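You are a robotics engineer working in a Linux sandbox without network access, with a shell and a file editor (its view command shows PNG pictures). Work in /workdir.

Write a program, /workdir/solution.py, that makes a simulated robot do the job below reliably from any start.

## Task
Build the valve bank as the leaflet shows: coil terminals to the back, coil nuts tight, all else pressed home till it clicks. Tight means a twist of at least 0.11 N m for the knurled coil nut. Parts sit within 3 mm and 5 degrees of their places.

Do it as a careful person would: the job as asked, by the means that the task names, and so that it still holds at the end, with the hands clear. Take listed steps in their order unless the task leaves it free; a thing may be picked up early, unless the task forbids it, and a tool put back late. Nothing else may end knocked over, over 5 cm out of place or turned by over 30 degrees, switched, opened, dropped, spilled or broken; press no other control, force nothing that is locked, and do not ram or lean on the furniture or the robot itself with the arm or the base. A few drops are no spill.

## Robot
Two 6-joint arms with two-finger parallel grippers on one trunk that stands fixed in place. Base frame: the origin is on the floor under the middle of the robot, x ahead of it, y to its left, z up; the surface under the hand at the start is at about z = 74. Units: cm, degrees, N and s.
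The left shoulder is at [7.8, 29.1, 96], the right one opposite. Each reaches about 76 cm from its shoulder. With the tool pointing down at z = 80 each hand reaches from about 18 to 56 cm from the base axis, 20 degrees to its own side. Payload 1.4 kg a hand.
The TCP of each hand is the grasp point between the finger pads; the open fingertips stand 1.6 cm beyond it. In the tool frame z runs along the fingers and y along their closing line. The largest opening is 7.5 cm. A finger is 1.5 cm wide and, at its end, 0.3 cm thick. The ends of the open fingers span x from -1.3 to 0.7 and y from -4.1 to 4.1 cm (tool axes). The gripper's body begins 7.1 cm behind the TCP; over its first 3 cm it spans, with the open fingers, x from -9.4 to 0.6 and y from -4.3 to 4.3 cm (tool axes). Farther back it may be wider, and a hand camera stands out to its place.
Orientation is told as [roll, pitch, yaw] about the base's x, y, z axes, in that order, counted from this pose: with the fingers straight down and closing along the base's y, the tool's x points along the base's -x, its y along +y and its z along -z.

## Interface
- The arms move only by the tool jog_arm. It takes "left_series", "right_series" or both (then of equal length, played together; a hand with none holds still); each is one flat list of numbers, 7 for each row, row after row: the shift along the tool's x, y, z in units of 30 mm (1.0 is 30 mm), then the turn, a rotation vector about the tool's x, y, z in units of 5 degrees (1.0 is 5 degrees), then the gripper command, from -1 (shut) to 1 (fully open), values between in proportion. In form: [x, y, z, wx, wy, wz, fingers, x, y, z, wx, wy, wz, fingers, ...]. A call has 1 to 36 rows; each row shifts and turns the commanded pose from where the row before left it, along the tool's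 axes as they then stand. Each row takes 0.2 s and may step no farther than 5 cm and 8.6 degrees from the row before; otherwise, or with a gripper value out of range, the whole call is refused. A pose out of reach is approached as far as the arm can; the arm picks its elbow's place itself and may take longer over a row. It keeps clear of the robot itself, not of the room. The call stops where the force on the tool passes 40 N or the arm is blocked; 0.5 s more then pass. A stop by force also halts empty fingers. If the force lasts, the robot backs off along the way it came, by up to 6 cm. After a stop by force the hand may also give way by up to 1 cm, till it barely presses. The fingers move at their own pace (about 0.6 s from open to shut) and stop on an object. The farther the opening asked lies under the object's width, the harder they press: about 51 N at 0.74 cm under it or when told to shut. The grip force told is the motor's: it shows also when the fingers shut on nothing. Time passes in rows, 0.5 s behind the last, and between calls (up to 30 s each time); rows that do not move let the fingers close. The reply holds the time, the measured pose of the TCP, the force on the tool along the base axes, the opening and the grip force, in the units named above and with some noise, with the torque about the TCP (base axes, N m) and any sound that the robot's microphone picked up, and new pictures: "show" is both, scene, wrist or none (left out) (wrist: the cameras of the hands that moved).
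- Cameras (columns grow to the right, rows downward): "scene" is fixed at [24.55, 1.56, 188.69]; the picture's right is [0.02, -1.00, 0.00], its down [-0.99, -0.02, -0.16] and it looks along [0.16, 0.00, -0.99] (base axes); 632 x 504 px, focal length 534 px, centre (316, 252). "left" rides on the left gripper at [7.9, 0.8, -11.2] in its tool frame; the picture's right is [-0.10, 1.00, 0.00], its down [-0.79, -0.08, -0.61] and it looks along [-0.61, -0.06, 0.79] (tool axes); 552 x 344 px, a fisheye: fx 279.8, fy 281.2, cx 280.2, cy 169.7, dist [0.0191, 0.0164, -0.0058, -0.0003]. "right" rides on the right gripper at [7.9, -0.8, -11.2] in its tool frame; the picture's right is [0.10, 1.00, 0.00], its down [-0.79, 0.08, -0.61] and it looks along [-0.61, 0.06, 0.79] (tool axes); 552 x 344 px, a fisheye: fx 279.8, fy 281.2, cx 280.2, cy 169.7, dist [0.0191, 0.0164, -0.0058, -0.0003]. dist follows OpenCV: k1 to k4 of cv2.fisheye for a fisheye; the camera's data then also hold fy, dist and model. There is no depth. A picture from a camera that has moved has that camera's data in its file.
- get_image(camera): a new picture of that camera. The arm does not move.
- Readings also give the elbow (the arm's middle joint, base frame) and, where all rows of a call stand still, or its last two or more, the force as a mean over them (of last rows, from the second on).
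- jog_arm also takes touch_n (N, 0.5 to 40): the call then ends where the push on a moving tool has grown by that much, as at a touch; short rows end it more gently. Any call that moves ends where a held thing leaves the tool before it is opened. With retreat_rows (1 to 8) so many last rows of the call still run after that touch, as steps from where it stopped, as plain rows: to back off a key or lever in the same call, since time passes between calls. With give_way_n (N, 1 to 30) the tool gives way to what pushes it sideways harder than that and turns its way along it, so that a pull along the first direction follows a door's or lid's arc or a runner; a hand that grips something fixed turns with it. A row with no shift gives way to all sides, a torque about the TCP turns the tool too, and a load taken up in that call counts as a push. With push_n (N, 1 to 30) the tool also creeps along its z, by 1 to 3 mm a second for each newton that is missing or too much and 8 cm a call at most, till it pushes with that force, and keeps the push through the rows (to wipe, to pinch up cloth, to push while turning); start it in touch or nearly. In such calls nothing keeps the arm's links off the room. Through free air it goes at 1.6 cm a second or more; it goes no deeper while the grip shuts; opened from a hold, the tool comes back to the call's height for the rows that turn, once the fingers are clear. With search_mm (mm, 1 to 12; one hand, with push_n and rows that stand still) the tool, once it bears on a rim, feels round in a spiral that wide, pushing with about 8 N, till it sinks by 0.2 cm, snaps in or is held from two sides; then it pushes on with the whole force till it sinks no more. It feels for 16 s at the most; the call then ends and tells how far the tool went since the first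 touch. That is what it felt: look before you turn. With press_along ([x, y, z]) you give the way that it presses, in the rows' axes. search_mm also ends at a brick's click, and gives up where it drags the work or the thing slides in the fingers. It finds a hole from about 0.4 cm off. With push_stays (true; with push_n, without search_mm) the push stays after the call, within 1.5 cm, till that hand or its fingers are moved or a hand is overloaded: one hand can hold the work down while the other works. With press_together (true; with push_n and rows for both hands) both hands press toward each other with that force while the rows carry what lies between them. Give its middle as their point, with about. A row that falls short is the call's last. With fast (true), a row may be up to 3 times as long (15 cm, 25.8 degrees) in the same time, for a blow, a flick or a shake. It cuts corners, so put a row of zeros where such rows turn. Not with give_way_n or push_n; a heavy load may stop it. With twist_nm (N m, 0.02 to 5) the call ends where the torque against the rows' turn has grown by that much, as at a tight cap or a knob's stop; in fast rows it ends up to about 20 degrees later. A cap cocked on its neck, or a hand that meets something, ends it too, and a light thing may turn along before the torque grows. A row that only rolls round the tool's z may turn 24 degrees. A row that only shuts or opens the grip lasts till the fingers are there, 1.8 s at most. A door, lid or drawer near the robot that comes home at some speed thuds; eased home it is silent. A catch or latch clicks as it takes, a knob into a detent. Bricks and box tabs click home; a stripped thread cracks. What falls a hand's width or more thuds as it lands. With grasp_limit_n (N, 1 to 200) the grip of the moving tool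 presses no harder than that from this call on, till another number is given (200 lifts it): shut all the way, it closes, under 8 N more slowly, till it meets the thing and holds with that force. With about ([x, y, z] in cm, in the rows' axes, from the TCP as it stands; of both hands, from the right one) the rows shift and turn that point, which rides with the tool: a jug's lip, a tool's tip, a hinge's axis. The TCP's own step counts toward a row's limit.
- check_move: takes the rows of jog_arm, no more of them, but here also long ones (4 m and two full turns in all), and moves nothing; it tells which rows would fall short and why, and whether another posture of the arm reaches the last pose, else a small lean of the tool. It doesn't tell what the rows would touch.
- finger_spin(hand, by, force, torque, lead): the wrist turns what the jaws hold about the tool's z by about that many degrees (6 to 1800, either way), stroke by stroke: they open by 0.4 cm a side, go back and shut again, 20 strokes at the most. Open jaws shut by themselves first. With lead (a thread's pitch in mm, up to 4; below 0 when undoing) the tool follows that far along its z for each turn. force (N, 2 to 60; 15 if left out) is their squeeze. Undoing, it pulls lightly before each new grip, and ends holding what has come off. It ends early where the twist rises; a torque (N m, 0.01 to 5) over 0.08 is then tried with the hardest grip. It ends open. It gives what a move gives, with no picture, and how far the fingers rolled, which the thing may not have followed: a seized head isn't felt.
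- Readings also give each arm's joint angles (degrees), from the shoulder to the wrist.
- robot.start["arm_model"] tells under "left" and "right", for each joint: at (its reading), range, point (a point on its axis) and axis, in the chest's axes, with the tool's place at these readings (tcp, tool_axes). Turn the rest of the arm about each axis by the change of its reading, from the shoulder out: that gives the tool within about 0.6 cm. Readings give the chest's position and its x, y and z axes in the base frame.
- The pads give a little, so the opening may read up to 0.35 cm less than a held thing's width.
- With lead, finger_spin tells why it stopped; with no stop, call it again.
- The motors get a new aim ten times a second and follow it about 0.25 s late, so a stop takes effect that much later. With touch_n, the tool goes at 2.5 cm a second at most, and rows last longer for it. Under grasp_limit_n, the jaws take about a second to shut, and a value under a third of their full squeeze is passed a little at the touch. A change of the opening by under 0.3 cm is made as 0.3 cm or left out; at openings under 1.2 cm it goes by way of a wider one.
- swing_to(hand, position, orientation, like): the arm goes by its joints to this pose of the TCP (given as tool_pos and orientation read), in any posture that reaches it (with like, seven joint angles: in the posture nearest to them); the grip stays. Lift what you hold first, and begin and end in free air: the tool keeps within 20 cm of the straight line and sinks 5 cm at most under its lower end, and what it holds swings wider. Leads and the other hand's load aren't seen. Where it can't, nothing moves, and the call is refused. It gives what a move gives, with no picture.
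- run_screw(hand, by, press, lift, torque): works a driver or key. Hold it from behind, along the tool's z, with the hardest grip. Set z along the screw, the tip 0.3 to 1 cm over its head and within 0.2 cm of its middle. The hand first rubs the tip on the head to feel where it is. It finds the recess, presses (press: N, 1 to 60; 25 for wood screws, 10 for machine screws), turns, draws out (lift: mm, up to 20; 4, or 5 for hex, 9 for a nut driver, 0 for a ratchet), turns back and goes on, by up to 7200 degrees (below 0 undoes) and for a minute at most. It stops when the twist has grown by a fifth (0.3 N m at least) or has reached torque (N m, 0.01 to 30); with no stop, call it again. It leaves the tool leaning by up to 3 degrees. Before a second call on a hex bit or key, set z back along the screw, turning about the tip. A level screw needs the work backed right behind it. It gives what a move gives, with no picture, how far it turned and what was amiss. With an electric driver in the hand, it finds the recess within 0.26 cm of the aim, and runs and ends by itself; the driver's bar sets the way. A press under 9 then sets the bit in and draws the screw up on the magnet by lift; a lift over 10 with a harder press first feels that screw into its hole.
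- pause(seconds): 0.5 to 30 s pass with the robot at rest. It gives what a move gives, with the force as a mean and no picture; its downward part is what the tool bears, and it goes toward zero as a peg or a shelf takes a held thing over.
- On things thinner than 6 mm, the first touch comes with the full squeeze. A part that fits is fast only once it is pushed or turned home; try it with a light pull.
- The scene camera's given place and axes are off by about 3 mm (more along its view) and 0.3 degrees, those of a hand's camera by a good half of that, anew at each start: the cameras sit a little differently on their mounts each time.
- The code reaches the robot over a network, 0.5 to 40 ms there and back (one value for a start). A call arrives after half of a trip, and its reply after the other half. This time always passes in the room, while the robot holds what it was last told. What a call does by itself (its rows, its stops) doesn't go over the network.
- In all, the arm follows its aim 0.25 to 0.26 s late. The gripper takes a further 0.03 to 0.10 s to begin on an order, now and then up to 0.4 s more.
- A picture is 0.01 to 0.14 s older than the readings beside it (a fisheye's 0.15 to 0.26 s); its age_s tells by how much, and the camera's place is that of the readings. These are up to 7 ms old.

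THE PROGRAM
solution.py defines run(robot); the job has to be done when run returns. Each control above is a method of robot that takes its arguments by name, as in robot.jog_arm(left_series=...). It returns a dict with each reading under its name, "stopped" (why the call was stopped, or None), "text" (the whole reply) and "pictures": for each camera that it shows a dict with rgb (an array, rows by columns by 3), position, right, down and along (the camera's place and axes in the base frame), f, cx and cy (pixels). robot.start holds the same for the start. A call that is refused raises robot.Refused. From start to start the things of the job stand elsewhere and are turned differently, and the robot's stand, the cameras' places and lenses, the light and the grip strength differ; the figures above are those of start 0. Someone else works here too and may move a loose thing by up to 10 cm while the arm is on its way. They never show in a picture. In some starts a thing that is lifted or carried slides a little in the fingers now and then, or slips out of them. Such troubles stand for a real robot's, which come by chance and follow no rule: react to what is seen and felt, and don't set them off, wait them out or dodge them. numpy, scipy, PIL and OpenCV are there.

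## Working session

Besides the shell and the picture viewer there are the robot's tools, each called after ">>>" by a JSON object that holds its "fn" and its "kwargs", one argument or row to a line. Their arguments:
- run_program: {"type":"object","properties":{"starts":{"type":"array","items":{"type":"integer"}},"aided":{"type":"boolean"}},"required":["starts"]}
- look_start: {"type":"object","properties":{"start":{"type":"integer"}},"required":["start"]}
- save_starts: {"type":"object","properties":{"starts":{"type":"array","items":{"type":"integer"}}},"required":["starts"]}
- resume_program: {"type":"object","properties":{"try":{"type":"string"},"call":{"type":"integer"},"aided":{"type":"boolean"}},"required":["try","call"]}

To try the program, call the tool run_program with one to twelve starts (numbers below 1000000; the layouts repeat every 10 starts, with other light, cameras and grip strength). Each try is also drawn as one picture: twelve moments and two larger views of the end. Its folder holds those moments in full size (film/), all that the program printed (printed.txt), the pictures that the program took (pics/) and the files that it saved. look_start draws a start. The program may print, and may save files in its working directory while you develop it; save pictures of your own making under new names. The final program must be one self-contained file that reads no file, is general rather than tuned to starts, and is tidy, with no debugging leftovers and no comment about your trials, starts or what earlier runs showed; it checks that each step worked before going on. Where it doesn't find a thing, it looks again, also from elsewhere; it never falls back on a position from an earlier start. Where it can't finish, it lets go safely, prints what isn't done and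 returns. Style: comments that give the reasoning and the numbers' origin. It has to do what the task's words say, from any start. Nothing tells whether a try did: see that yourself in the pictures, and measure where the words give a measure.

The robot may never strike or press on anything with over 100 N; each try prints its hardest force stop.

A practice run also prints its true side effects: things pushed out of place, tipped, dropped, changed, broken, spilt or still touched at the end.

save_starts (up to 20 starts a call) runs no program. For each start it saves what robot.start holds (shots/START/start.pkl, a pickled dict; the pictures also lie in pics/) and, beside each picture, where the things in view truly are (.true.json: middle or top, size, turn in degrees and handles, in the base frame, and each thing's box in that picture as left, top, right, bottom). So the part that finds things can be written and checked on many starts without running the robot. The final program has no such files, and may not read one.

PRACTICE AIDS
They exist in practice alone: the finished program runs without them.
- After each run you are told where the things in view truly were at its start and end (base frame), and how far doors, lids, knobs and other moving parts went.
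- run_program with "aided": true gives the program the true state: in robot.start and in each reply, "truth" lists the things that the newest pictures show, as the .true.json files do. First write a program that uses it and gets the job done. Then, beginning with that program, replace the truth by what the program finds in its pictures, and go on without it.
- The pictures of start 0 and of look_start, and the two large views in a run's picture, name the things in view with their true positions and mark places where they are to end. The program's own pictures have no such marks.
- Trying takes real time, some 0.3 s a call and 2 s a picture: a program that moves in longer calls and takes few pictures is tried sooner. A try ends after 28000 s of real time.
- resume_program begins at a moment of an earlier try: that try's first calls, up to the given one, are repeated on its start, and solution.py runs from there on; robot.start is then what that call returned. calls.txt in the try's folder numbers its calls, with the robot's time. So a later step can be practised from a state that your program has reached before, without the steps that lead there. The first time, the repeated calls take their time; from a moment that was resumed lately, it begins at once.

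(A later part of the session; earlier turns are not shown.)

>>> {"fn": "run_program", "kwargs": {
  "starts": [1008,1018,1000,1001,1002,1003,1004,1005,1006,1007,1009],
  "aided": false
}}

```text
start 1008: the program ran to its end; ended at 3319 s after 2087 calls; force stops 0; side effects: none; picture: runs/038_start1008/film.png
truly, at the start (base frame, cm): plug-on coil middle [44.2, 21.0, 75.3], turned 136.0 degrees; plug-on coil middle [49.8, 13.5, 75.3], turned 78.0 degrees; plug-on coil middle [61.6, 12.0, 75.3], turned -91.0 degrees; plug-on coil middle [57.8, 7.3, 75.3], turned -83.0 degrees; blue bank valve middle [64.1, 21.0, 75.1], turned -26.0 degrees; green bank valve middle [45.8, 34.8, 75.1], turned 166.0 degrees; yellow bank valve middle [30.7, -6.7, 75.1], turned -76.0 degrees; orange bank valve middle [29.0, 29.4, 75.1], turned -15.0 degrees; knurled coil nut middle [39.0, -17.9, 74.6], turned 80.0 degrees; knurled coil nut middle [39.6, -64.1, 74.6], turned 138.0 degrees; knurled coil nut middle [40.0, -28.2, 74.6], turned -110.0 degrees; knurled coil nut middle [70.7, -55.9, 74.6], turned -69.0 degrees; blanking plate middle [68.9, 7.2, 74.9], turned 176.0 degrees; port stopper middle [55.1, -63.4, 74.6], turned -9.0 degrees; port stopper middle [63.6, -55.7, 74.6], turned -21.0 degrees; push-in gauge middle [58.3, -33.3, 76.1], turned 57.0 degrees
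truly, at the end (base frame, cm): plug-on coil middle [51.6, -21.9, 81.7], turned -92.0 degrees; plug-on coil middle [51.6, -12.3, 81.7], turned -90.0 degrees; plug-on coil middle [51.6, -17.0, 81.7], turned -90.0 degrees; plug-on coil middle [51.6, -7.5, 81.7], turned -92.0 degrees; blue bank valve middle [48.5, -7.4, 80.6], turned -90.0 degrees; green bank valve middle [48.5, -12.2, 80.6], turned -90.0 degrees; yellow bank valve middle [48.5, -17.0, 80.6], turned -90.0 degrees; orange bank valve middle [48.5, -21.8, 80.6], turned -90.0 degrees; knurled coil nut middle [50.9, -7.5, 83.6], turned -145.0 degrees; knurled coil nut middle [50.9, -21.8, 83.6], turned 2.0 degrees; knurled coil nut middle [50.9, -12.2, 83.6], turned 48.0 degrees; knurled coil nut middle [50.9, -17.0, 83.6], turned 109.0 degrees; blanking plate middle [48.5, -26.6, 78.5], turned -90.0 degrees; port stopper middle [45.8, -21.8, 80.8], turned -96.0 degrees; port stopper middle [45.8, -17.0, 80.8], turned 138.0 degrees; push-in gauge middle [50.5, -2.0, 78.3], turned 65.0 degrees
The valve bank is built.

start 1018: the program ran to its end; ended at 3303 s after 1972 calls; force stops 0; side effects: none; picture: runs/038_start1018/film.png
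truly, at the start (base frame, cm): plug-on coil middle [44.2, 21.0, 75.3], turned 136.0 degrees; plug-on coil middle [49.8, 13.5, 75.3], turned 78.0 degrees; plug-on coil middle [61.6, 12.0, 75.3], turned -91.0 degrees; plug-on coil middle [57.8, 7.3, 75.3], turned -83.0 degrees; blue bank valve middle [64.1, 21.0, 75.1], turned -26.0 degrees; green bank valve middle [45.8, 34.8, 75.1], turned 166.0 degrees; yellow bank valve middle [30.7, -6.7, 75.1], turned -76.0 degrees; orange bank valve middle [29.0, 29.4, 75.1], turned -15.0 degrees; knurled coil nut middle [39.0, -17.9, 74.6], turned 80.0 degrees; knurled coil nut middle [39.6, -64.1, 74.6], turned 138.0 degrees; knurled coil nut middle [40.0, -28.2, 74.6], turned -110.0 degrees; knurled coil nut middle [70.7, -55.9, 74.6], turned -69.0 degrees; blanking plate middle [68.9, 7.2, 74.9], turned 176.0 degrees; port stopper middle [55.1, -63.4, 74.6], turned -9.0 degrees; port stopper middle [63.6, -55.7, 74.6], turned -21.0 degrees; push-in gauge middle [58.3, -33.3, 76.1], turned 57.0 degrees
truly, at the end (base frame, cm): plug-on coil middle [51.6, -21.8, 81.7], turned -90.0 degrees; plug-on coil middle [51.6, -12.2, 81.7], turned -90.0 degrees; plug-on coil middle [51.6, -17.0, 81.7], turned -90.0 degrees; plug-on coil middle [51.6, -7.5, 81.7], turned -90.0 degrees; blue bank valve middle [48.5, -7.5, 80.7], turned -90.0 degrees; green bank valve middle [48.5, -12.2, 80.6], turned -90.0 degrees; yellow bank valve middle [48.5, -17.0, 80.6], turned -90.0 degrees; orange bank valve middle [48.5, -21.8, 80.6], turned -90.0 degrees; knurled coil nut middle [50.9, -7.5, 83.6], turned -168.0 degrees; knurled coil nut middle [50.9, -21.8, 83.6], turned -63.0 degrees; knurled coil nut middle [50.9, -12.2, 83.6],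 turned 35.0 degrees; knurled coil nut middle [50.9, -17.0, 83.6], turned 106.0 degrees; blanking plate middle [48.5, -26.6, 78.5], turned -90.0 degrees; port stopper middle [45.8, -21.8, 80.8], turned -95.0 degrees; port stopper middle [45.8, -17.0, 80.8], turned 141.0 degrees; push-in gauge middle [50.5, -2.0, 78.3], turned 134.0 degrees
The valve bank is built.

start 1000: the program ran to its end; ended at 3570 s after 2228 calls; force stops 1, the hardest at 40 N; side effects: none; picture: runs/038_start1000/film.png
truly, at the start (base frame, cm): plug-on coil middle [54.5, 43.7, 75.3], turned -101.0 degrees; plug-on coil middle [45.0, 22.2, 75.3], turned -78.0 degrees; plug-on coil middle [60.7, 27.3, 75.3], turned -62.0 degrees; plug-on coil middle [64.7, 11.2, 75.3], turned -83.0 degrees; blue bank valve middle [48.6, 28.3, 77.0], turned -121.0 degrees; green bank valve middle [33.7, 29.9, 75.1], turned -97.0 degrees; yellow bank valve middle [63.0, 2.0, 75.1], turned 174.0 degrees; orange bank valve middle [72.4, 33.0, 75.1], turned 80.0 degrees; knurled coil nut middle [37.4, -34.8, 74.6], turned -1.0 degrees; knurled coil nut middle [27.3, -31.9, 74.6], turned -37.0 degrees; knurled coil nut middle [59.4, -18.8, 74.6], turned 147.0 degrees; knurled coil nut middle [42.9, -46.8, 74.6], turned -130.0 degrees; blanking plate middle [43.7, 40.4, 74.9], turned 51.0 degrees; port stopper middle [39.0, -30.4, 74.6], turned -105.0 degrees; port stopper middle [62.7, -32.1, 74.6], turned 152.0 degrees; push-in gauge middle [33.8, -27.3, 76.1], turned 105.0 degrees
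truly, at the end (base frame, cm): plug-on coil middle [51.5, -6.8, 81.7], turned -90.0 degrees; plug-on coil middle [51.6, 7.7, 81.7], turned -90.0 degrees; plug-on coil middle [51.6, -2.0, 81.7], turned -91.0 degrees; plug-on coil middle [51.6, 2.7, 81.7], turned -93.0 degrees; blue bank valve middle [48.5, 7.6, 80.6], turned -90.0 degrees; green bank valve middle [48.5, 2.8, 80.6], turned -90.0 degrees; yellow bank valve middle [48.5, -2.0, 80.7], turned -91.0 degrees; orange bank valve middle [48.5, -6.8, 80.6], turned -90.0 degrees; knurled coil nut middle [50.9, 2.8, 83.6], turned 48.0 degrees; knurled coil nut middle [50.9, -2.0, 83.6], turned -29.0 degrees; knurled coil nut middle [50.9, 7.6, 83.6], turned -121.0 degrees; knurled coil nut middle [50.9, -6.8, 83.6], turned 31.0 degrees; blanking plate middle [48.5, -11.6, 78.5], turned -90.0 degrees; port stopper middle [45.8, -2.0, 80.8], turned -151.0 degrees; port stopper middle [45.8, -6.8, 80.8], turned -85.0 degrees; push-in gauge middle [50.5, 13.0, 78.3], turned 155.0 degrees
yellow valve: the part is not where it was
The valve bank is built.

start 1001: the program ran to its end; ended at 5785 s after 3133 calls; force stops 0; side effects: none; picture: runs/038_start1001/film.png
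truly, at the start (base frame, cm): plug-on coil middle [51.1, 37.2, 75.3], turned -59.0 degrees; plug-on coil middle [49.6, 23.0, 75.3], turned -101.0 degrees; plug-on coil middle [51.2, 27.8, 75.3], turned -88.0 degrees; plug-on coil middle [57.3, 27.7, 75.3], turned -87.0 degrees; blue bank valve middle [38.6, 20.8, 77.0], turned -72.0 degrees; green bank valve middle [43.5, 48.5, 75.1], turned -34.0 degrees; yellow bank valve middle [66.5, 14.7, 75.1], turned -155.0 degrees; orange bank valve middle [57.2, 50.7, 75.1], turned 97.0 degrees; knurled coil nut middle [37.1, -31.8, 74.6], turned -110.0 degrees; knurled coil nut middle [42.1, -5.5, 74.6], turned 158.0 degrees; knurled coil nut middle [29.0, -10.7, 74.6], turned 91.0 degrees; knurled coil nut middle [67.6, -9.3, 74.6], turned 73.0 degrees; blanking plate middle [67.2, -2.7, 74.9], turned -137.0 degrees; port stopper middle [37.6, -46.0, 74.6], turned -17.0 degrees; port stopper middle [50.9, -27.1, 74.6], turned 141.0 degrees; push-in gauge middle [42.8, -16.8, 76.1], turned -178.0 degrees
truly, at the end (base frame, cm): plug-on coil middle [56.5, -6.8, 81.9], turned -90.0 degrees; plug-on coil middle [56.6, 7.6, 81.7], turned -90.0 degrees; plug-on coil middle [56.5, -2.1, 81.7], turned -90.0 degrees; plug-on coil middle [56.6, 2.9, 81.7], turned -90.0 degrees; blue bank valve middle [53.5, 7.6, 80.6], turned -90.0 degrees; green bank valve middle [53.5, 2.9, 80.6], turned -90.0 degrees; yellow bank valve middle [53.5, -2.0, 80.6], turned -91.0 degrees; orange bank valve middle [53.4, -6.8, 80.7], turned -90.0 degrees; knurled coil nut middle [55.9, -2.0, 83.6], turned 79.0 degrees; knurled coil nut middle [55.9, 7.6, 83.6], turned -160.0 degrees; knurled coil nut middle [55.9, 2.9, 83.6], turned -72.0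 degrees; knurled coil nut middle [55.7, -6.8, 83.8], turned 38.0 degrees; blanking plate middle [53.5, -11.6, 78.5], turned -90.0 degrees; port stopper middle [50.7, -6.8, 80.8], turned 157.0 degrees; port stopper middle [50.8, -2.0, 80.8], turned -161.0 degrees; push-in gauge middle [55.5, 13.0, 78.3], turned 171.0 degrees
nut on the orange valve: the nut does not come tight
nut on the orange valve: the part is not on its seat
nut on the orange valve: it is nowhere to be seen
nut on the orange valve: it is nowhere to be seen
nut on the orange valve: it is nowhere to be seen
The valve bank is built.

start 1002: the program ran to its end; ended at 4663 s after 2645 calls; force stops 0; side effects: none; picture: runs/038_start1002/film.png
truly, at the start (base frame, cm): plug-on coil middle [61.8, 33.8, 75.3], turned -115.0 degrees; plug-on coil middle [49.8, 21.0, 75.3], turned -103.0 degrees; plug-on coil middle [55.8, 22.7, 75.3], turned -123.0 degrees; plug-on coil middle [62.6, 12.0, 75.3], turned -96.0 degrees; blue bank valve middle [42.7, 27.9, 77.0], turned -103.0 degrees; green bank valve middle [43.3, 36.5, 75.1], turned -28.0 degrees; yellow bank valve middle [32.4, 14.9, 75.1], turned -135.0 degrees; orange bank valve middle [68.2, 25.3, 75.1], turned -15.0 degrees; knurled coil nut middle [30.7, -38.7, 74.6], turned -94.0 degrees; knurled coil nut middle [57.0, -12.5, 74.6], turned 35.0 degrees; knurled coil nut middle [48.6, -52.8, 74.6], turned -153.0 degrees; knurled coil nut middle [36.7, -27.1, 74.6], turned -111.0 degrees; blanking plate middle [52.5, 46.4, 74.9], turned 150.0 degrees; port stopper middle [62.4, -41.4, 74.6], turned 57.0 degrees; port stopper middle [58.9, -26.3, 74.6], turned -145.0 degrees; push-in gauge middle [56.5, -27.5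, 75.5], turned 102.0 degrees
truly, at the end (base frame, cm): plug-on coil middle [51.6, -11.9, 81.7], turned -92.0 degrees; plug-on coil middle [51.5, -2.3, 81.8], turned -89.0 degrees; plug-on coil middle [51.5, -7.0, 81.8], turned -88.0 degrees; plug-on coil middle [51.5, 2.7, 81.7], turned -90.0 degrees; blue bank valve middle [48.5, 2.7, 80.6], turned -90.0 degrees; green bank valve middle [48.5, -2.2, 80.7], turned -90.0 degrees; yellow bank valve middle [48.5, -7.0, 80.7], turned -90.0 degrees; orange bank valve middle [48.5, -11.8, 80.6], turned -90.0 degrees; knurled coil nut middle [50.8, -7.0, 83.7], turned 118.0 degrees; knurled coil nut middle [50.9, 2.7, 83.6], turned 162.0 degrees; knurled coil nut middle [50.9, -11.8, 83.6], turned 46.0 degrees; knurled coil nut middle [50.9, -2.3, 83.6], turned -56.0 degrees; blanking plate middle [48.5, -16.6, 78.5], turned -90.0 degrees; port stopper middle [45.8, -11.8, 80.8], turned -145.0 degrees; port stopper middle [45.8, -7.0, 80.8], turned 153.0 degrees; push-in gauge middle [50.5, 8.0, 78.3], turned -169.0 degrees
green valve: the part slipped out of the fingers
green valve: the part slipped out of the fingers
The valve bank is built.

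start 1003: the program ran to its end; ended at 3172 s after 1986 calls; force stops 1, the hardest at 40 N; side effects: none; picture: runs/038_start1003/film.png
truly, at the start (base frame, cm): plug-on coil middle [43.8, 31.4, 75.3], turned -115.0 degrees; plug-on coil middle [48.0, 38.1, 75.3], turned -102.0 degrees; plug-on coil middle [62.0, 27.4, 75.3], turned -85.0 degrees; plug-on coil middle [58.2, 9.8, 75.3], turned -110.0 degrees; blue bank valve middle [46.3, 25.1, 77.0], turned -60.0 degrees; green bank valve middle [61.3, 51.4, 75.1], turned -179.0 degrees; yellow bank valve middle [33.3, -9.5, 75.1], turned 46.0 degrees; orange bank valve middle [30.5, 33.4, 75.1], turned -114.0 degrees; knurled coil nut middle [63.2, -10.5, 74.6], turned 164.0 degrees; knurled coil nut middle [36.0, -22.0, 74.6], turned 32.0 degrees; knurled coil nut middle [69.1, -34.2, 74.6], turned -28.0 degrees; knurled coil nut middle [46.8, -36.1, 74.6], turned 163.0 degrees; blanking plate middle [55.0, 36.1, 74.9], turned 151.0 degrees; port stopper middle [65.2, -19.1, 74.6], turned -42.0 degrees; port stopper middle [35.8, -36.3, 74.6], turned 145.0 degrees; push-in gauge middle [50.4, -49.3, 76.1], turned 176.0 degrees
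truly, at the end (base frame, cm): plug-on coil middle [51.5, -2.0, 81.7], turned -91.0 degrees; plug-on coil middle [51.5, -6.9, 81.7], turned -91.0 degrees; plug-on coil middle [51.6, 2.8, 81.7], turned -89.0 degrees; plug-on coil middle [51.6, 7.7, 81.7], turned -91.0 degrees; blue bank valve middle [48.5, 7.6, 80.6], turned -90.0 degrees; green bank valve middle [48.5, 2.8, 80.6], turned -90.0 degrees; yellow bank valve middle [48.5, -2.0, 80.6], turned -90.0 degrees; orange bank valve middle [48.5, -6.8, 80.6], turned -90.0 degrees; knurled coil nut middle [50.9, 7.7, 83.6], turned -131.0 degrees; knurled coil nut middle [50.9, 2.8, 83.6], turned -147.0 degrees; knurled coil nut middle [50.9, -6.8, 83.6], turned 109.0 degrees; knurled coil nut middle [50.9, -2.0, 83.6], turned -50.0 degrees; blanking plate middle [48.5, -11.6, 78.5], turned -90.0 degrees; port stopper middle [45.8, -2.0, 80.8], turned -165.0 degrees; port stopper middle [45.8, -6.8, 80.8], turned -73.0 degrees; push-in gauge middle [50.5, 13.0, 78.3], turned 172.0 degrees
The valve bank is built.

start 1004: the program ran to its end; ended at 3323 s after 2127 calls; force stops 0; side effects: none; picture: runs/038_start1004/film.png
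truly, at the start (base frame, cm): plug-on coil middle [45.2, 43.1, 75.3], turned 35.0 degrees; plug-on coil middle [66.7, 24.1, 75.3], turned -80.0 degrees; plug-on coil middle [54.3, 24.9, 75.3], turned -68.0 degrees; plug-on coil middle [51.1, 18.0, 75.3], turned -108.0 degrees; blue bank valve middle [45.4, 24.6, 77.0], turned -105.0 degrees; green bank valve middle [33.8, 33.7, 75.1], turned 0.0 degrees; yellow bank valve middle [32.7, 11.6, 75.1], turned -121.0 degrees; orange bank valve middle [66.5, 39.1, 75.1], turned 45.0 degrees; knurled coil nut middle [69.8, -45.7, 74.6], turned -45.0 degrees; knurled coil nut middle [40.4, -34.6, 74.6], turned -14.0 degrees; knurled coil nut middle [62.8, -34.0, 74.6], turned -153.0 degrees; knurled coil nut middle [39.2, -16.8, 74.6], turned 49.0 degrees; blanking plate middle [62.1, 12.9, 74.9], turned -71.0 degrees; port stopper middle [67.7, -34.6, 74.6], turned 73.0 degrees; port stopper middle [60.8, -52.8, 74.6], turned 131.0 degrees; push-in gauge middle [45.8, -56.0, 76.1], turned -168.0 degrees
truly, at the end (base frame, cm): plug-on coil middle [51.6, -11.7, 81.7], turned -88.0 degrees; plug-on coil middle [51.6, -7.0, 81.7], turned -90.0 degrees; plug-on coil middle [51.6, -2.3, 81.7], turned -90.0 degrees; plug-on coil middle [51.6, 2.5, 81.7], turned -92.0 degrees; blue bank valve middle [48.5, 2.6, 80.6], turned -90.0 degrees; green bank valve middle [48.5, -2.2, 80.6], turned -90.0 degrees; yellow bank valve middle [48.5, -7.0, 80.6], turned -90.0 degrees; orange bank valve middle [48.5, -11.8, 80.6], turned -90.0 degrees; knurled coil nut middle [50.9, -11.8, 83.6], turned 124.0 degrees; knurled coil nut middle [50.9, -7.0, 83.6], turned -135.0 degrees; knurled coil nut middle [50.9, -2.2, 83.6], turned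 -15.0 degrees; knurled coil nut middle [50.9, 2.6, 83.6], turned 95.0 degrees; blanking plate middle [48.5, -16.6, 78.5], turned -90.0 degrees; port stopper middle [45.8, -7.0, 80.8], turned 108.0 degrees; port stopper middle [45.8, -11.8, 80.8], turned -71.0 degrees; push-in gauge middle [50.5, 8.0, 78.3], turned -26.0 degrees
coil on the blue valve: the part is not where it was
The valve bank is built.

start 1005: the program ran to its end; ended at 3037 s after 1995 calls; force stops 0; side effects: none; picture: runs/038_start1005/film.png
truly, at the start (base frame, cm): plug-on coil middle [59.7, 35.2, 75.3], turned -8.0 degrees; plug-on coil middle [60.3, 22.8, 75.3], turned -76.0 degrees; plug-on coil middle [44.0, 27.7, 75.3], turned -81.0 degrees; plug-on coil middle [51.0, 22.1, 75.3], turned -53.0 degrees; blue bank valve middle [36.8, 23.5, 77.0], turned -90.0 degrees; green bank valve middle [57.7, 45.1, 75.1], turned 46.0 degrees; yellow bank valve middle [36.3, -1.6, 75.1], turned -20.0 degrees; orange bank valve middle [33.7, 35.1, 75.1], turned -2.0 degrees; knurled coil nut middle [63.2, -40.7, 74.6], turned -123.0 degrees; knurled coil nut middle [63.3, -35.7, 74.6], turned 58.0 degrees; knurled coil nut middle [57.0, -28.5, 74.6], turned -67.0 degrees; knurled coil nut middle [34.4, -30.7, 74.6], turned 175.0 degrees; blanking plate middle [33.0, 12.1, 74.9], turned 57.0 degrees; port stopper middle [57.2, -16.7, 74.6], turned -93.0 degrees; port stopper middle [37.3, -20.3, 74.6], turned -71.0 degrees; push-in gauge middle [59.4, 0.4, 76.1], turned -179.0 degrees
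truly, at the end (base frame, cm): plug-on coil middle [51.6, -11.8, 81.7], turned -91.0 degrees; plug-on coil middle [51.5, -2.2, 81.7], turned -90.0 degrees; plug-on coil middle [51.6, -7.0, 81.7], turned -90.0 degrees; plug-on coil middle [51.6, 2.6, 81.7], turned -89.0 degrees; blue bank valve middle [48.5, 2.6, 80.7], turned -90.0 degrees; green bank valve middle [48.5, -2.2, 80.6], turned -90.0 degrees; yellow bank valve middle [48.5, -7.0, 80.6], turned -90.0 degrees; orange bank valve middle [48.5, -11.8, 80.6], turned -90.0 degrees; knurled coil nut middle [50.9, -11.8, 83.6], turned -77.0 degrees; knurled coil nut middle [50.9, -7.0, 83.6], turned 137.0 degrees; knurled coil nut middle [50.9, 2.6, 83.6], turned 38.0 degrees; knurled coil nut middle [50.9, -2.2, 83.6], turned -2.0 degrees; blanking plate middle [48.5, -16.6, 78.5], turned -90.0 degrees; port stopper middle [45.8, -7.0, 80.8], turned 157.0 degrees; port stopper middle [45.8, -11.8, 80.8], turned -166.0 degrees; push-in gauge middle [50.5, 8.0, 78.3], turned 113.0 degrees
The valve bank is built.

start 1006: the program ran to its end; ended at 3120 s after 2002 calls; force stops 0; side effects: none; picture: runs/038_start1006/film.png
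truly, at the start (base frame, cm): plug-on coil middle [66.1, 22.6, 75.3], turned -87.0 degrees; plug-on coil middle [56.2, 22.9, 75.3], turned -110.0 degrees; plug-on coil middle [48.6, 7.2, 75.3], turned -111.0 degrees; plug-on coil middle [65.2, 6.1, 75.3], turned -61.0 degrees; blue bank valve middle [37.5, 2.0, 77.0], turned -106.0 degrees; green bank valve middle [40.9, 28.0, 75.1], turned 80.0 degrees; yellow bank valve middle [63.0, -3.9, 75.1], turned -66.0 degrees; orange bank valve middle [42.5, 16.3, 77.0], turned -117.0 degrees; knurled coil nut middle [37.8, -14.8, 74.6], turned -75.0 degrees; knurled coil nut middle [34.0, -48.8, 74.6], turned 84.0 degrees; knurled coil nut middle [37.4, -24.3, 74.6], turned -151.0 degrees; knurled coil nut middle [37.6, -29.6, 74.6], turned -17.0 degrees; blanking plate middle [60.0, 29.8, 74.9], turned 124.0 degrees; port stopper middle [63.2, -54.8, 74.6], turned 101.0 degrees; port stopper middle [39.6, -40.9, 74.6], turned -64.0 degrees; push-in gauge middle [34.0, -41.9, 76.1], turned -158.0 degrees
truly, at the end (base frame, cm): plug-on coil middle [51.5, -21.9, 81.7], turned -91.0 degrees; plug-on coil middle [51.6, -17.1, 81.7], turned -90.0 degrees; plug-on coil middle [51.6, -7.5, 81.7], turned -90.0 degrees; plug-on coil middle [51.6, -12.3, 81.7], turned -90.0 degrees; blue bank valve middle [48.5, -7.5, 80.6], turned -90.0 degrees; green bank valve middle [48.5, -12.2, 80.6], turned -90.0 degrees; yellow bank valve middle [48.5, -17.0, 80.7], turned -90.0 degrees; orange bank valve middle [48.5, -21.8, 80.6], turned -91.0 degrees; knurled coil nut middle [50.9, -7.5, 83.6], turned -89.0 degrees; knurled coil nut middle [50.9, -21.8, 83.6], turned 140.0 degrees; knurled coil nut middle [50.9, -12.3, 83.6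], turned -53.0 degrees; knurled coil nut middle [50.9, -17.0, 83.6], turned 97.0 degrees; blanking plate middle [48.5, -26.6, 78.5], turned -90.0 degrees; port stopper middle [45.8, -21.8, 80.8], turned -116.0 degrees; port stopper middle [45.8, -17.0, 80.8], turned 117.0 degrees; push-in gauge middle [50.5, -2.0, 78.3], turned -88.0 degrees
stopper in the orange valve: the part or its seat is not in sight
The valve bank is built.

start 1007: the program ran to its end; ended at 3259 s after 2014 calls; force stops 0; side effects: none; picture: runs/038_start1007/film.png
truly, at the start (base frame, cm): plug-on coil middle [66.7, 18.8, 75.3], turned -96.0 degrees; plug-on coil middle [64.9, 12.3, 75.3], turned -94.0 degrees; plug-on coil middle [52.3, 15.1, 75.3], turned -108.0 degrees; plug-on coil middle [60.4, -5.4, 75.3], turned -53.0 degrees; blue bank valve middle [38.1, 9.2, 77.0], turned -67.0 degrees; green bank valve middle [45.8, 32.3, 75.1], turned 88.0 degrees; yellow bank valve middle [73.0, 10.4, 75.1], turned 22.0 degrees; orange bank valve middle [75.8, 24.8, 75.1], turned 165.0 degrees; knurled coil nut middle [44.9, -38.5, 74.6], turned 45.0 degrees; knurled coil nut middle [57.5, -36.1, 74.6], turned -45.0 degrees; knurled coil nut middle [33.0, -54.9, 74.6], turned 104.0 degrees; knurled coil nut middle [38.9, -38.7, 74.6], turned -142.0 degrees; blanking plate middle [61.5, -18.4, 74.9], turned -63.0 degrees; port stopper middle [64.2, -41.4, 74.6], turned -115.0 degrees; port stopper middle [69.4, -57.6, 74.6], turned -12.0 degrees; push-in gauge middle [41.6, -31.8, 76.1], turned -174.0 degrees
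truly, at the end (base frame, cm): plug-on coil middle [51.6, -21.8, 81.7], turned -90.0 degrees; plug-on coil middle [51.6, -17.1, 81.7], turned -90.0 degrees; plug-on coil middle [51.6, -12.2, 81.7], turned -91.0 degrees; plug-on coil middle [51.6, -7.5, 81.7], turned -90.0 degrees; blue bank valve middle [48.5, -7.4, 80.6], turned -90.0 degrees; green bank valve middle [48.5, -12.2, 80.7], turned -90.0 degrees; yellow bank valve middle [48.5, -17.0, 80.6], turned -90.0 degrees; orange bank valve middle [48.5, -21.8, 80.6], turned -90.0 degrees; knurled coil nut middle [50.9, -12.1, 83.6], turned -75.0 degrees; knurled coil nut middle [50.9, -7.4, 83.6], turned 60.0 degrees; knurled coil nut middle [50.9, -21.8, 83.6], turned -111.0 degrees; knurled coil nut middle [50.9, -17.0, 83.6], turned 18.0 degrees; blanking plate middle [48.5, -26.6, 78.5], turned -90.0 degrees; port stopper middle [45.8, -17.0, 80.8], turned 163.0 degrees; port stopper middle [45.8, -21.8, 80.8], turned 138.0 degrees; push-in gauge middle [50.5, -2.0, 78.3], turned -98.0 degrees
yellow valve: a finger has landed on something
back silencer: the part sits askew in the fingers
The valve bank is built.

start 1009: the program ran to its end; ended at 3758 s after 2279 calls; force stops 0; side effects: none; picture: runs/038_start1009/film.png
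truly, at the start (base frame, cm): plug-on coil middle [40.9, 25.9, 75.3], turned 143.0 degrees; plug-on coil middle [43.4, 14.5, 75.3], turned -87.0 degrees; plug-on coil middle [56.1, 10.0, 75.3], turned -106.0 degrees; plug-on coil middle [59.0, 1.3, 75.3], turned 114.0 degrees; blue bank valve middle [47.5, 9.2, 77.0], turned -91.0 degrees; green bank valve middle [49.0, 25.7, 75.1], turned -93.0 degrees; yellow bank valve middle [62.1, -18.6, 75.1], turned 51.0 degrees; orange bank valve middle [31.9, 27.9, 75.1], turned 35.0 degrees; knurled coil nut middle [34.3, -32.6, 74.6], turned -53.0 degrees; knurled coil nut middle [61.1, -27.7, 74.6], turned 146.0 degrees; knurled coil nut middle [41.9, -49.9, 74.6], turned -129.0 degrees; knurled coil nut middle [47.6, -69.4, 74.6], turned 30.0 degrees; blanking plate middle [71.7, 26.4, 74.9], turned -10.0 degrees; port stopper middle [63.0, -35.5, 74.6], turned -116.0 degrees; port stopper middle [41.1, -28.3, 74.6], turned 53.0 degrees; push-in gauge middle [36.5, -58.0, 76.1], turned -126.0 degrees
truly, at the end (base frame, cm): plug-on coil middle [51.5, -21.9, 81.8], turned -90.0 degrees; plug-on coil middle [51.6, -17.0, 81.7], turned -90.0 degrees; plug-on coil middle [51.6, -12.2, 81.7], turned 89.0 degrees; plug-on coil middle [51.6, -7.4, 81.7], turned -90.0 degrees; blue bank valve middle [48.5, -7.4, 80.6], turned -91.0 degrees; green bank valve middle [48.5, -12.2, 80.6], turned -91.0 degrees; yellow bank valve middle [48.5, -17.0, 80.6], turned -90.0 degrees; orange bank valve middle [48.5, -21.8, 80.7], turned -90.0 degrees; knurled coil nut middle [50.9, -12.3, 83.6], turned 66.0 degrees; knurled coil nut middle [50.9, -7.4, 83.6], turned -153.0 degrees; knurled coil nut middle [50.9, -17.0, 83.6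], turned -109.0 degrees; knurled coil nut middle [50.8, -21.8, 83.7], turned 120.0 degrees; blanking plate middle [48.5, -26.6, 78.5], turned -90.0 degrees; port stopper middle [45.8, -21.8, 80.8], turned -75.0 degrees; port stopper middle [45.8, -17.0, 80.8], turned 112.0 degrees; push-in gauge middle [50.5, -2.0, 78.3], turned -48.0 degrees
blue valve: the part slipped out of the fingers
green valve: the part slipped out of the fingers
green valve: the fingers missed the part
green valve: the fingers missed the part
green valve: the part has swung in the fingers
coil on the green valve: the part slipped out of the fingers
stopper in the orange valve: the part or its seat is not in sight
The valve bank is built.
```

```bash
cd /workdir; cat dev/lg.sh; W=200 dev/lg.sh 038_start1009 'coil on the green' 'coil on the yellow' 'poise|pulse|lower|obs' | head -120
```

```text
#!/bin/bash
# lg.sh RUN 'from' 'to' [grep -v pattern]
sed -n "/===== $2/,/===== ${3:-zzz}/p" /workdir/runs/$1/log.txt | grep -v "${4:-poise\|pulse\|obs \|held \|look \|found \|fitted\|press [0-9]}" | sed 's/; the commanded pose is now the measured one//; s/  */ /g' | cut -c1-${W:-190}
===== coil on the green valve 1178.7 1309.8 1297
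 later coil [55.71 10.53 75.27] 0.51
 later stopper [ 62.5 -35.37 74.63] 5.3
 later nut [ 60.66 -27.54 74.61] 1.39
 pick coil L [55.71 10.53 75.27] lean 20.0 yaw -0.76 w 2.14 $ 0.11 16.9 False False
 look 106 pick coil 1331.5
 rest 0 51.52 3.84 0.88 155
 rest 3 30.48 2.55 0.89 126
 rest 2 26.45 2.01 0.44 138
 find coil [-0.26 -0.26 -0. ] 0
 obs 1 2.6 reach 19 share 0.83 148 [-0.13 -0.32 -0.01 0.01 0.03 -0.84]
 pick coil L [55.6 10.26 75.27] lean 20.0 yaw -15.84 w 2.14 $ 0.11 16.9 False False
 look 107 pick coil 1336.1
 obs 1 2.6 reach 19 share 0.83 168 [-0.09 0.08 0.08 0. 0.06 -0.46]
 poise 0.33 [-0.02 0.18 0. 0.01 0.11 0.1 ] [ 0.07 -0.12 -0.32 -0.01 0.18 -0.63]
 poise 1.11 [-0.1 0.2 0. 0.05 0.24 0.1 ] [ 0.07 1.65 -0.31 -0.42 0.17 -0.64]
 pulse [0.4 0.45 0.07] [-0.07 -0.11 0.02 0.21 0.6 0.01] [1.17 1.43 1.08 1.33 1.19 1.2 ]
 poise 1.17 [-0.05 0.07 0. -0.55 0.26 -0.02] [ 0.07 -0.13 -0.11 0.2 -0.1 0.06]
 lower 1.27 1.41 [-0.05 0.77 -0.02 -0.02 0.03 -0. ] [-1.63 1.15]
 poise 0.56 [-0.04 0.05 0. -0.54 0.25 -0.04] [-0.06 -0.16 -0.11 -0.02 0.09 0.02]
 lower 0.76 0.85 [ 0.01 0.44 -0.04 -0. -0.01 0.04] [-1.63 1.15]
 poise 0.27 [ 0.01 0.06 0. -0.6 0.13 0.01] [ 0.04 -0.17 -0.02 -0.19 0.04 0.02]
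 lower 0.57 0.64 [ 0. 0.6 -0.12 0.09 0. -0.02] [-1.63 1.15]
 poise -0.12 [ 0.02 0.07 0. -0.63 0.09 0.05] [ 0.02 -0.13 -0.11 -0.02 0.06 -0.04]
 touch False 0.38 0.22
 grasp coil width 2.14 2.14 58.3 [ 0.1 0.01 0.13 -0.71 -0.16 -0.01]
 look 108 pick coil 1348.3
 held 0 0.0 0.64 229 [-0.1 0.03 0.08 0.14 0.79 0.09]
 !! ['stopped in row 9 (left hand): the held thing left the tool']
SNAG coil on the green valve Snag('the part slipped out of the fingers') ['fetch', 'set_down', 'travel', 'check_load']
 look 109 survey
 found gauge [ 36.06 -57.99 76.09] clear 0
 found coil [42.89 14.91 75.27] clear 0
 found coil [49.79 7.41 75.27] clear 0
 found coil [40.34 26.42 75.27] clear 0
 found silencer [ 41.2 -32.95 74.88] clear 0
 found silencer [ 38.27 -37.89 74.88] clear 0
 found nipple [ 35.2 -23.75 74.87] clear 0
 found stopper [ 40.63 -28.22 74.63] clear 0
 found stopper [ 62.65 -35.26 74.63] clear 0
 found nut [ 47.16 -69.54 74.61] clear 0
 found nut [ 60.66 -27.54 74.61] clear 0
 found nut [ 33.82 -32.64 74.61] clear 0
 found nut [ 41.46 -49.89 74.61] clear 0
 later stopper [ 62.5 -35.38 74.63] 5.11
 later nut [ 60.66 -27.54 74.61] 1.36
 pick coil R [49.81 7.45 75.27] lean 30.0 yaw 8.09 w 2.14 $ 0.45 3.09 True False
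 look 110 pick coil 1385.5
 obs 1 20.7 reach 10 share 0.69 370 [ 0.1 0.12 -0.04 0.3 -0.17 0.09]
 rest 0 34.84 2.52 0.68 165
 rest 3 30.05 2.43 0.79 138
 rest 2 19.22 1.39 0.39 135
 rest 1 18.78 1.34 0.39 133
 find coil [ 0. 0. -0.] 0
 obs 1 2.6 reach 16 share 0.76 157 [-0.05 -0.05 0.01 0.01 0.02 -1.16]
 pick coil R [49.76 7.4 75.27] lean 30.0 yaw 13.84 w 2.14 $ 0.44 3.09 True False
 look 111 pick coil 1390.1
 obs 1 2.6 reach 19 share 0.71 168 [-0.05 -0.06 0.09 0.02 0.01 0.13]
 poise 0.01 [ 0.06 -0.29 0. -0.18 -0.03 -0.16] [-0.03 -0.19 -0.17 -0.01 0.01 0.27]
 poise 0.93 [ 0.01 -0.35 0. -0.27 0.06 -0.16] [-0.04 1.79 -0.17 -0.68 0.02 0.24]
 pulse [ 0.53 -0.75 -0.08] [ 0.03 -0.11 0.02 0.34 -0.63 -0.09] [1.74 0.9 1.24 1.72 0.87 1.3 ]
 poise 1.01 [ 0.01 -0.12 0. 0.4 0.23 0.02] [-0.03 -0.01 -0.19 0.08 -0.08 -0.05]
 lower 1.11 1.14 [ 0.08 1.53 -0.01 -0.04 0.04 0.05] [-1.77 1.53]
 poise -0.34 [ 0.11 -0.21 0. 0.35 0.22 -0.06] [-0.05 -0.02 -0.19 -0.12 0.07 -0.06]
 lower -0.44 -0.45 [ 0.01 -0.12 -0.06 0.06 -0.01 -0.06] [-1.77 1.53]
 poise -0.31 [ 0.13 -0.25 0. 0.34 0.22 -0.1 ] [-0.04 -0.23 -0.21 -0.05 0.02 -0.13]
 lower -0.51 -0.53 [-0.06 -0.13 -0.01 0. 0.01 -0. ] [-1.77 1.53]
 poise -0.29 [ 0.11 -0.22 0. 0.35 0.22 -0.08] [-0.03 -0.23 -0.18 -0.11 0.04 -0.04]
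 lower -0.59 -0.61 [ 0. -0.16 -0.01 0.06 0.03 -0.06] [-1.77 1.53]
 poise -0.24 [ 0.14 -0.26 0. 0.33 0.2 -0.12] [-0.03 -0.23 -0.19 -0.04 0.04 -0.12]
 lower -0.64 -0.67 [-0.04 -0.11 -0.02 0.07 -0.02 0.02] [-1.77 1.53]
 poise -0.31 [ 0.15 -0.2 0. 0.36 0.17 -0.08] [-0. -0.22 -0.35 -0. 0.02 -0.03]
 lower -0.81 -0.84 [-0.1 -0.82 0.04 0.04 -0.01 -0.01] [-1.77 1.53]
 poise 0.4 [ 0.11 -0.1 0. 0.4 0.14 0.02] [-0. -0.16 -0.22 -0.11 0.04 -0.06]
 lower 0.5 0.51 [-0.03 0.14 0.05 -0.01 -0. 0.01] [-1.77 1.53]
 poise 0.34 [ 0.1 -0.08 0. 0.41 0.15 0.04] [-0.02 -0.03 -0.17 -0.11 0.06 -0.05]
 lower 0.54 0.56 [-0.01 0.14 0.01 -0.02 0.02 0.01] [-1.77 1.53]
 poise 0.32 [ 0.11 -0.08 0. 0.41 0.14 0.05] [-0.01 0.01 -0.18 -0.13 0.06 -0.04]
 lower 0.62 0.64 [-0.02 0.12 -0. -0.02 0.02 0. ] [-1.77 1.53]
 poise 0.29 [ 0.16 -0.12 0. 0.42 0.12 -0.03] [-0.08 -0.03 -0.19 -0.14 0.04 -0.03]
 lower 0.69 0.71 [-0.05 0.29 0.01 -0.02 0.07 0.01] [-1.77 1.53]
 poise 0.12 [ 0.14 -0.1 0. 0.41 0.12 0. ] [-0.03 -0.01 -0.17 -0.12 0.11 -0.05]
 touch False 0.8 0.89
 grasp coil width 2.14 2.14 58.0 [ 0.12 -0.13 -0.12 0.34 0.22 0.03]
 look 112 pick coil 1415.9
 held 0 0.0 0.65 223 [ 0.04 0.01 0.07 -0.35 1.8 -0.09]
 look 113 insert coil on the green valve 1422.8
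 obs 1 20.7 reach 9 share 0.98 154 [ 0.02 -0.06 -0.06 0.04 0. -0.13]
 obs 1 5.0 reach 5 share 0.81 130 [-0.02 0.01 -0.01 -0.01 -0.03 -0.03]
 held 0 0.0 0.57 222 [-0.01 0. 0. 0.02 0.34 -0.02]
 poise 1.9 [ 0.08 -0.07 0. -0.23 -0.57 -0.31] [-0.04 -0.09 -0.15 0. 0.09 -0.09]
 pulse [-0.14 -0.33 0.1 ] [-0.01 -0.04 0.02 -0.29 -0.23 0. ] [1.65 0.96 1.24 1.72 0.87 1.35]
 poise 1.98 [-0.04 -0.04 0. -0.14 -0.29 -0.18] [ 0.01 -0.08 -0.2 0.04 -0.07 0.05]
 lower 1.43 1.75 [ 0. 2. 0.01 -0.02 0.05 0.01] [-1.77 1.53]
 poise 0.47 [ 0.04 -0.05 0. -0.14 -0.31 -0.14] [-0.07 0. -0.17 -0.13 0.13 -0.12]
 look 114 insert coil on the green valve 1427.7
 obs 1 20.7 reach 5 share 0.96 204 [ 0.01 0.01 0.04 0. 0.05 -0.01]
 obs 1 5.0 reach 5 share 0.88 157 [-0.01 0.01 -0.01 0.01 0.01 -0.05]
 held 0 0.0 0.57 222 [-0. -0. -0. 0.1 0.11 -0.12]
 poise 0.44 [ 0.05 -0.04 0. -0.25 -0.3 -0.07] [-0.01 -0.12 -0.17 -0.11 0.04 -0.05]
 entry 1 [ 0.03 0.08 0.43 0.48 -0.17 0.05]
 lower 1.62 2.0 [ 0.01 2.12 0.04 -0.51 0.08 -0.04] [-1.77 1.53]
 press 4 [ 50.37 -12.04 81.71] [3.4, 1.9, 2.3] 2.14 
 press 8 [ 50.36 -11.99 80.4 ] [3.9, 1.9, 7.2] 2.14 
 press 8 [ 50.42 -12. 80.44] [1.0, -0.2, 10.9] 2.14 
 press 12 [ 50.43 -12. 80.46] [0.7, -0.1, 16.7] 2.14 
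 look 115 insert coil on the green valve 1436.3
 obs 1 20.7 reach 7 share 0.86 357 [ 0. 0. -0. -0.01 0.05 -0.08]
 obs 1 5.0 reach 5 share 0.84 210 [ 0.01 0.01 -0. -0.04 -0.03 -0.01]
 held 0 0.0 0.61 157 [-0.01 -0. -0. 0.05 0.1 -0.07]
 miss [-0.2 -0.04] False
 pressed coil on the green valve True False [-0.18 -0.04 0.08 -0.18 2. 0.03]
 look 116 check coil on the green valve 1441.3
 obs 1 20.7 reach 5 share 0.94 252 [-0.02 -0.01 0. -0.04 0.03 0.02]
 obs 1 5.0 reach 5 share 0.89 152 [-0. -0. -0. -0.09 -0.05 0.01]
 fitted coil on the green valve 0.0 0.77 176 [-0.03 -0.01 0.04 0.41 0.98 0.47]
 off coil on the green valve [-0.03 -0.01 0.04 0.41 0.98 0.47] []
===== coil on the yellow valve 1362.4 1441.3 1392
```

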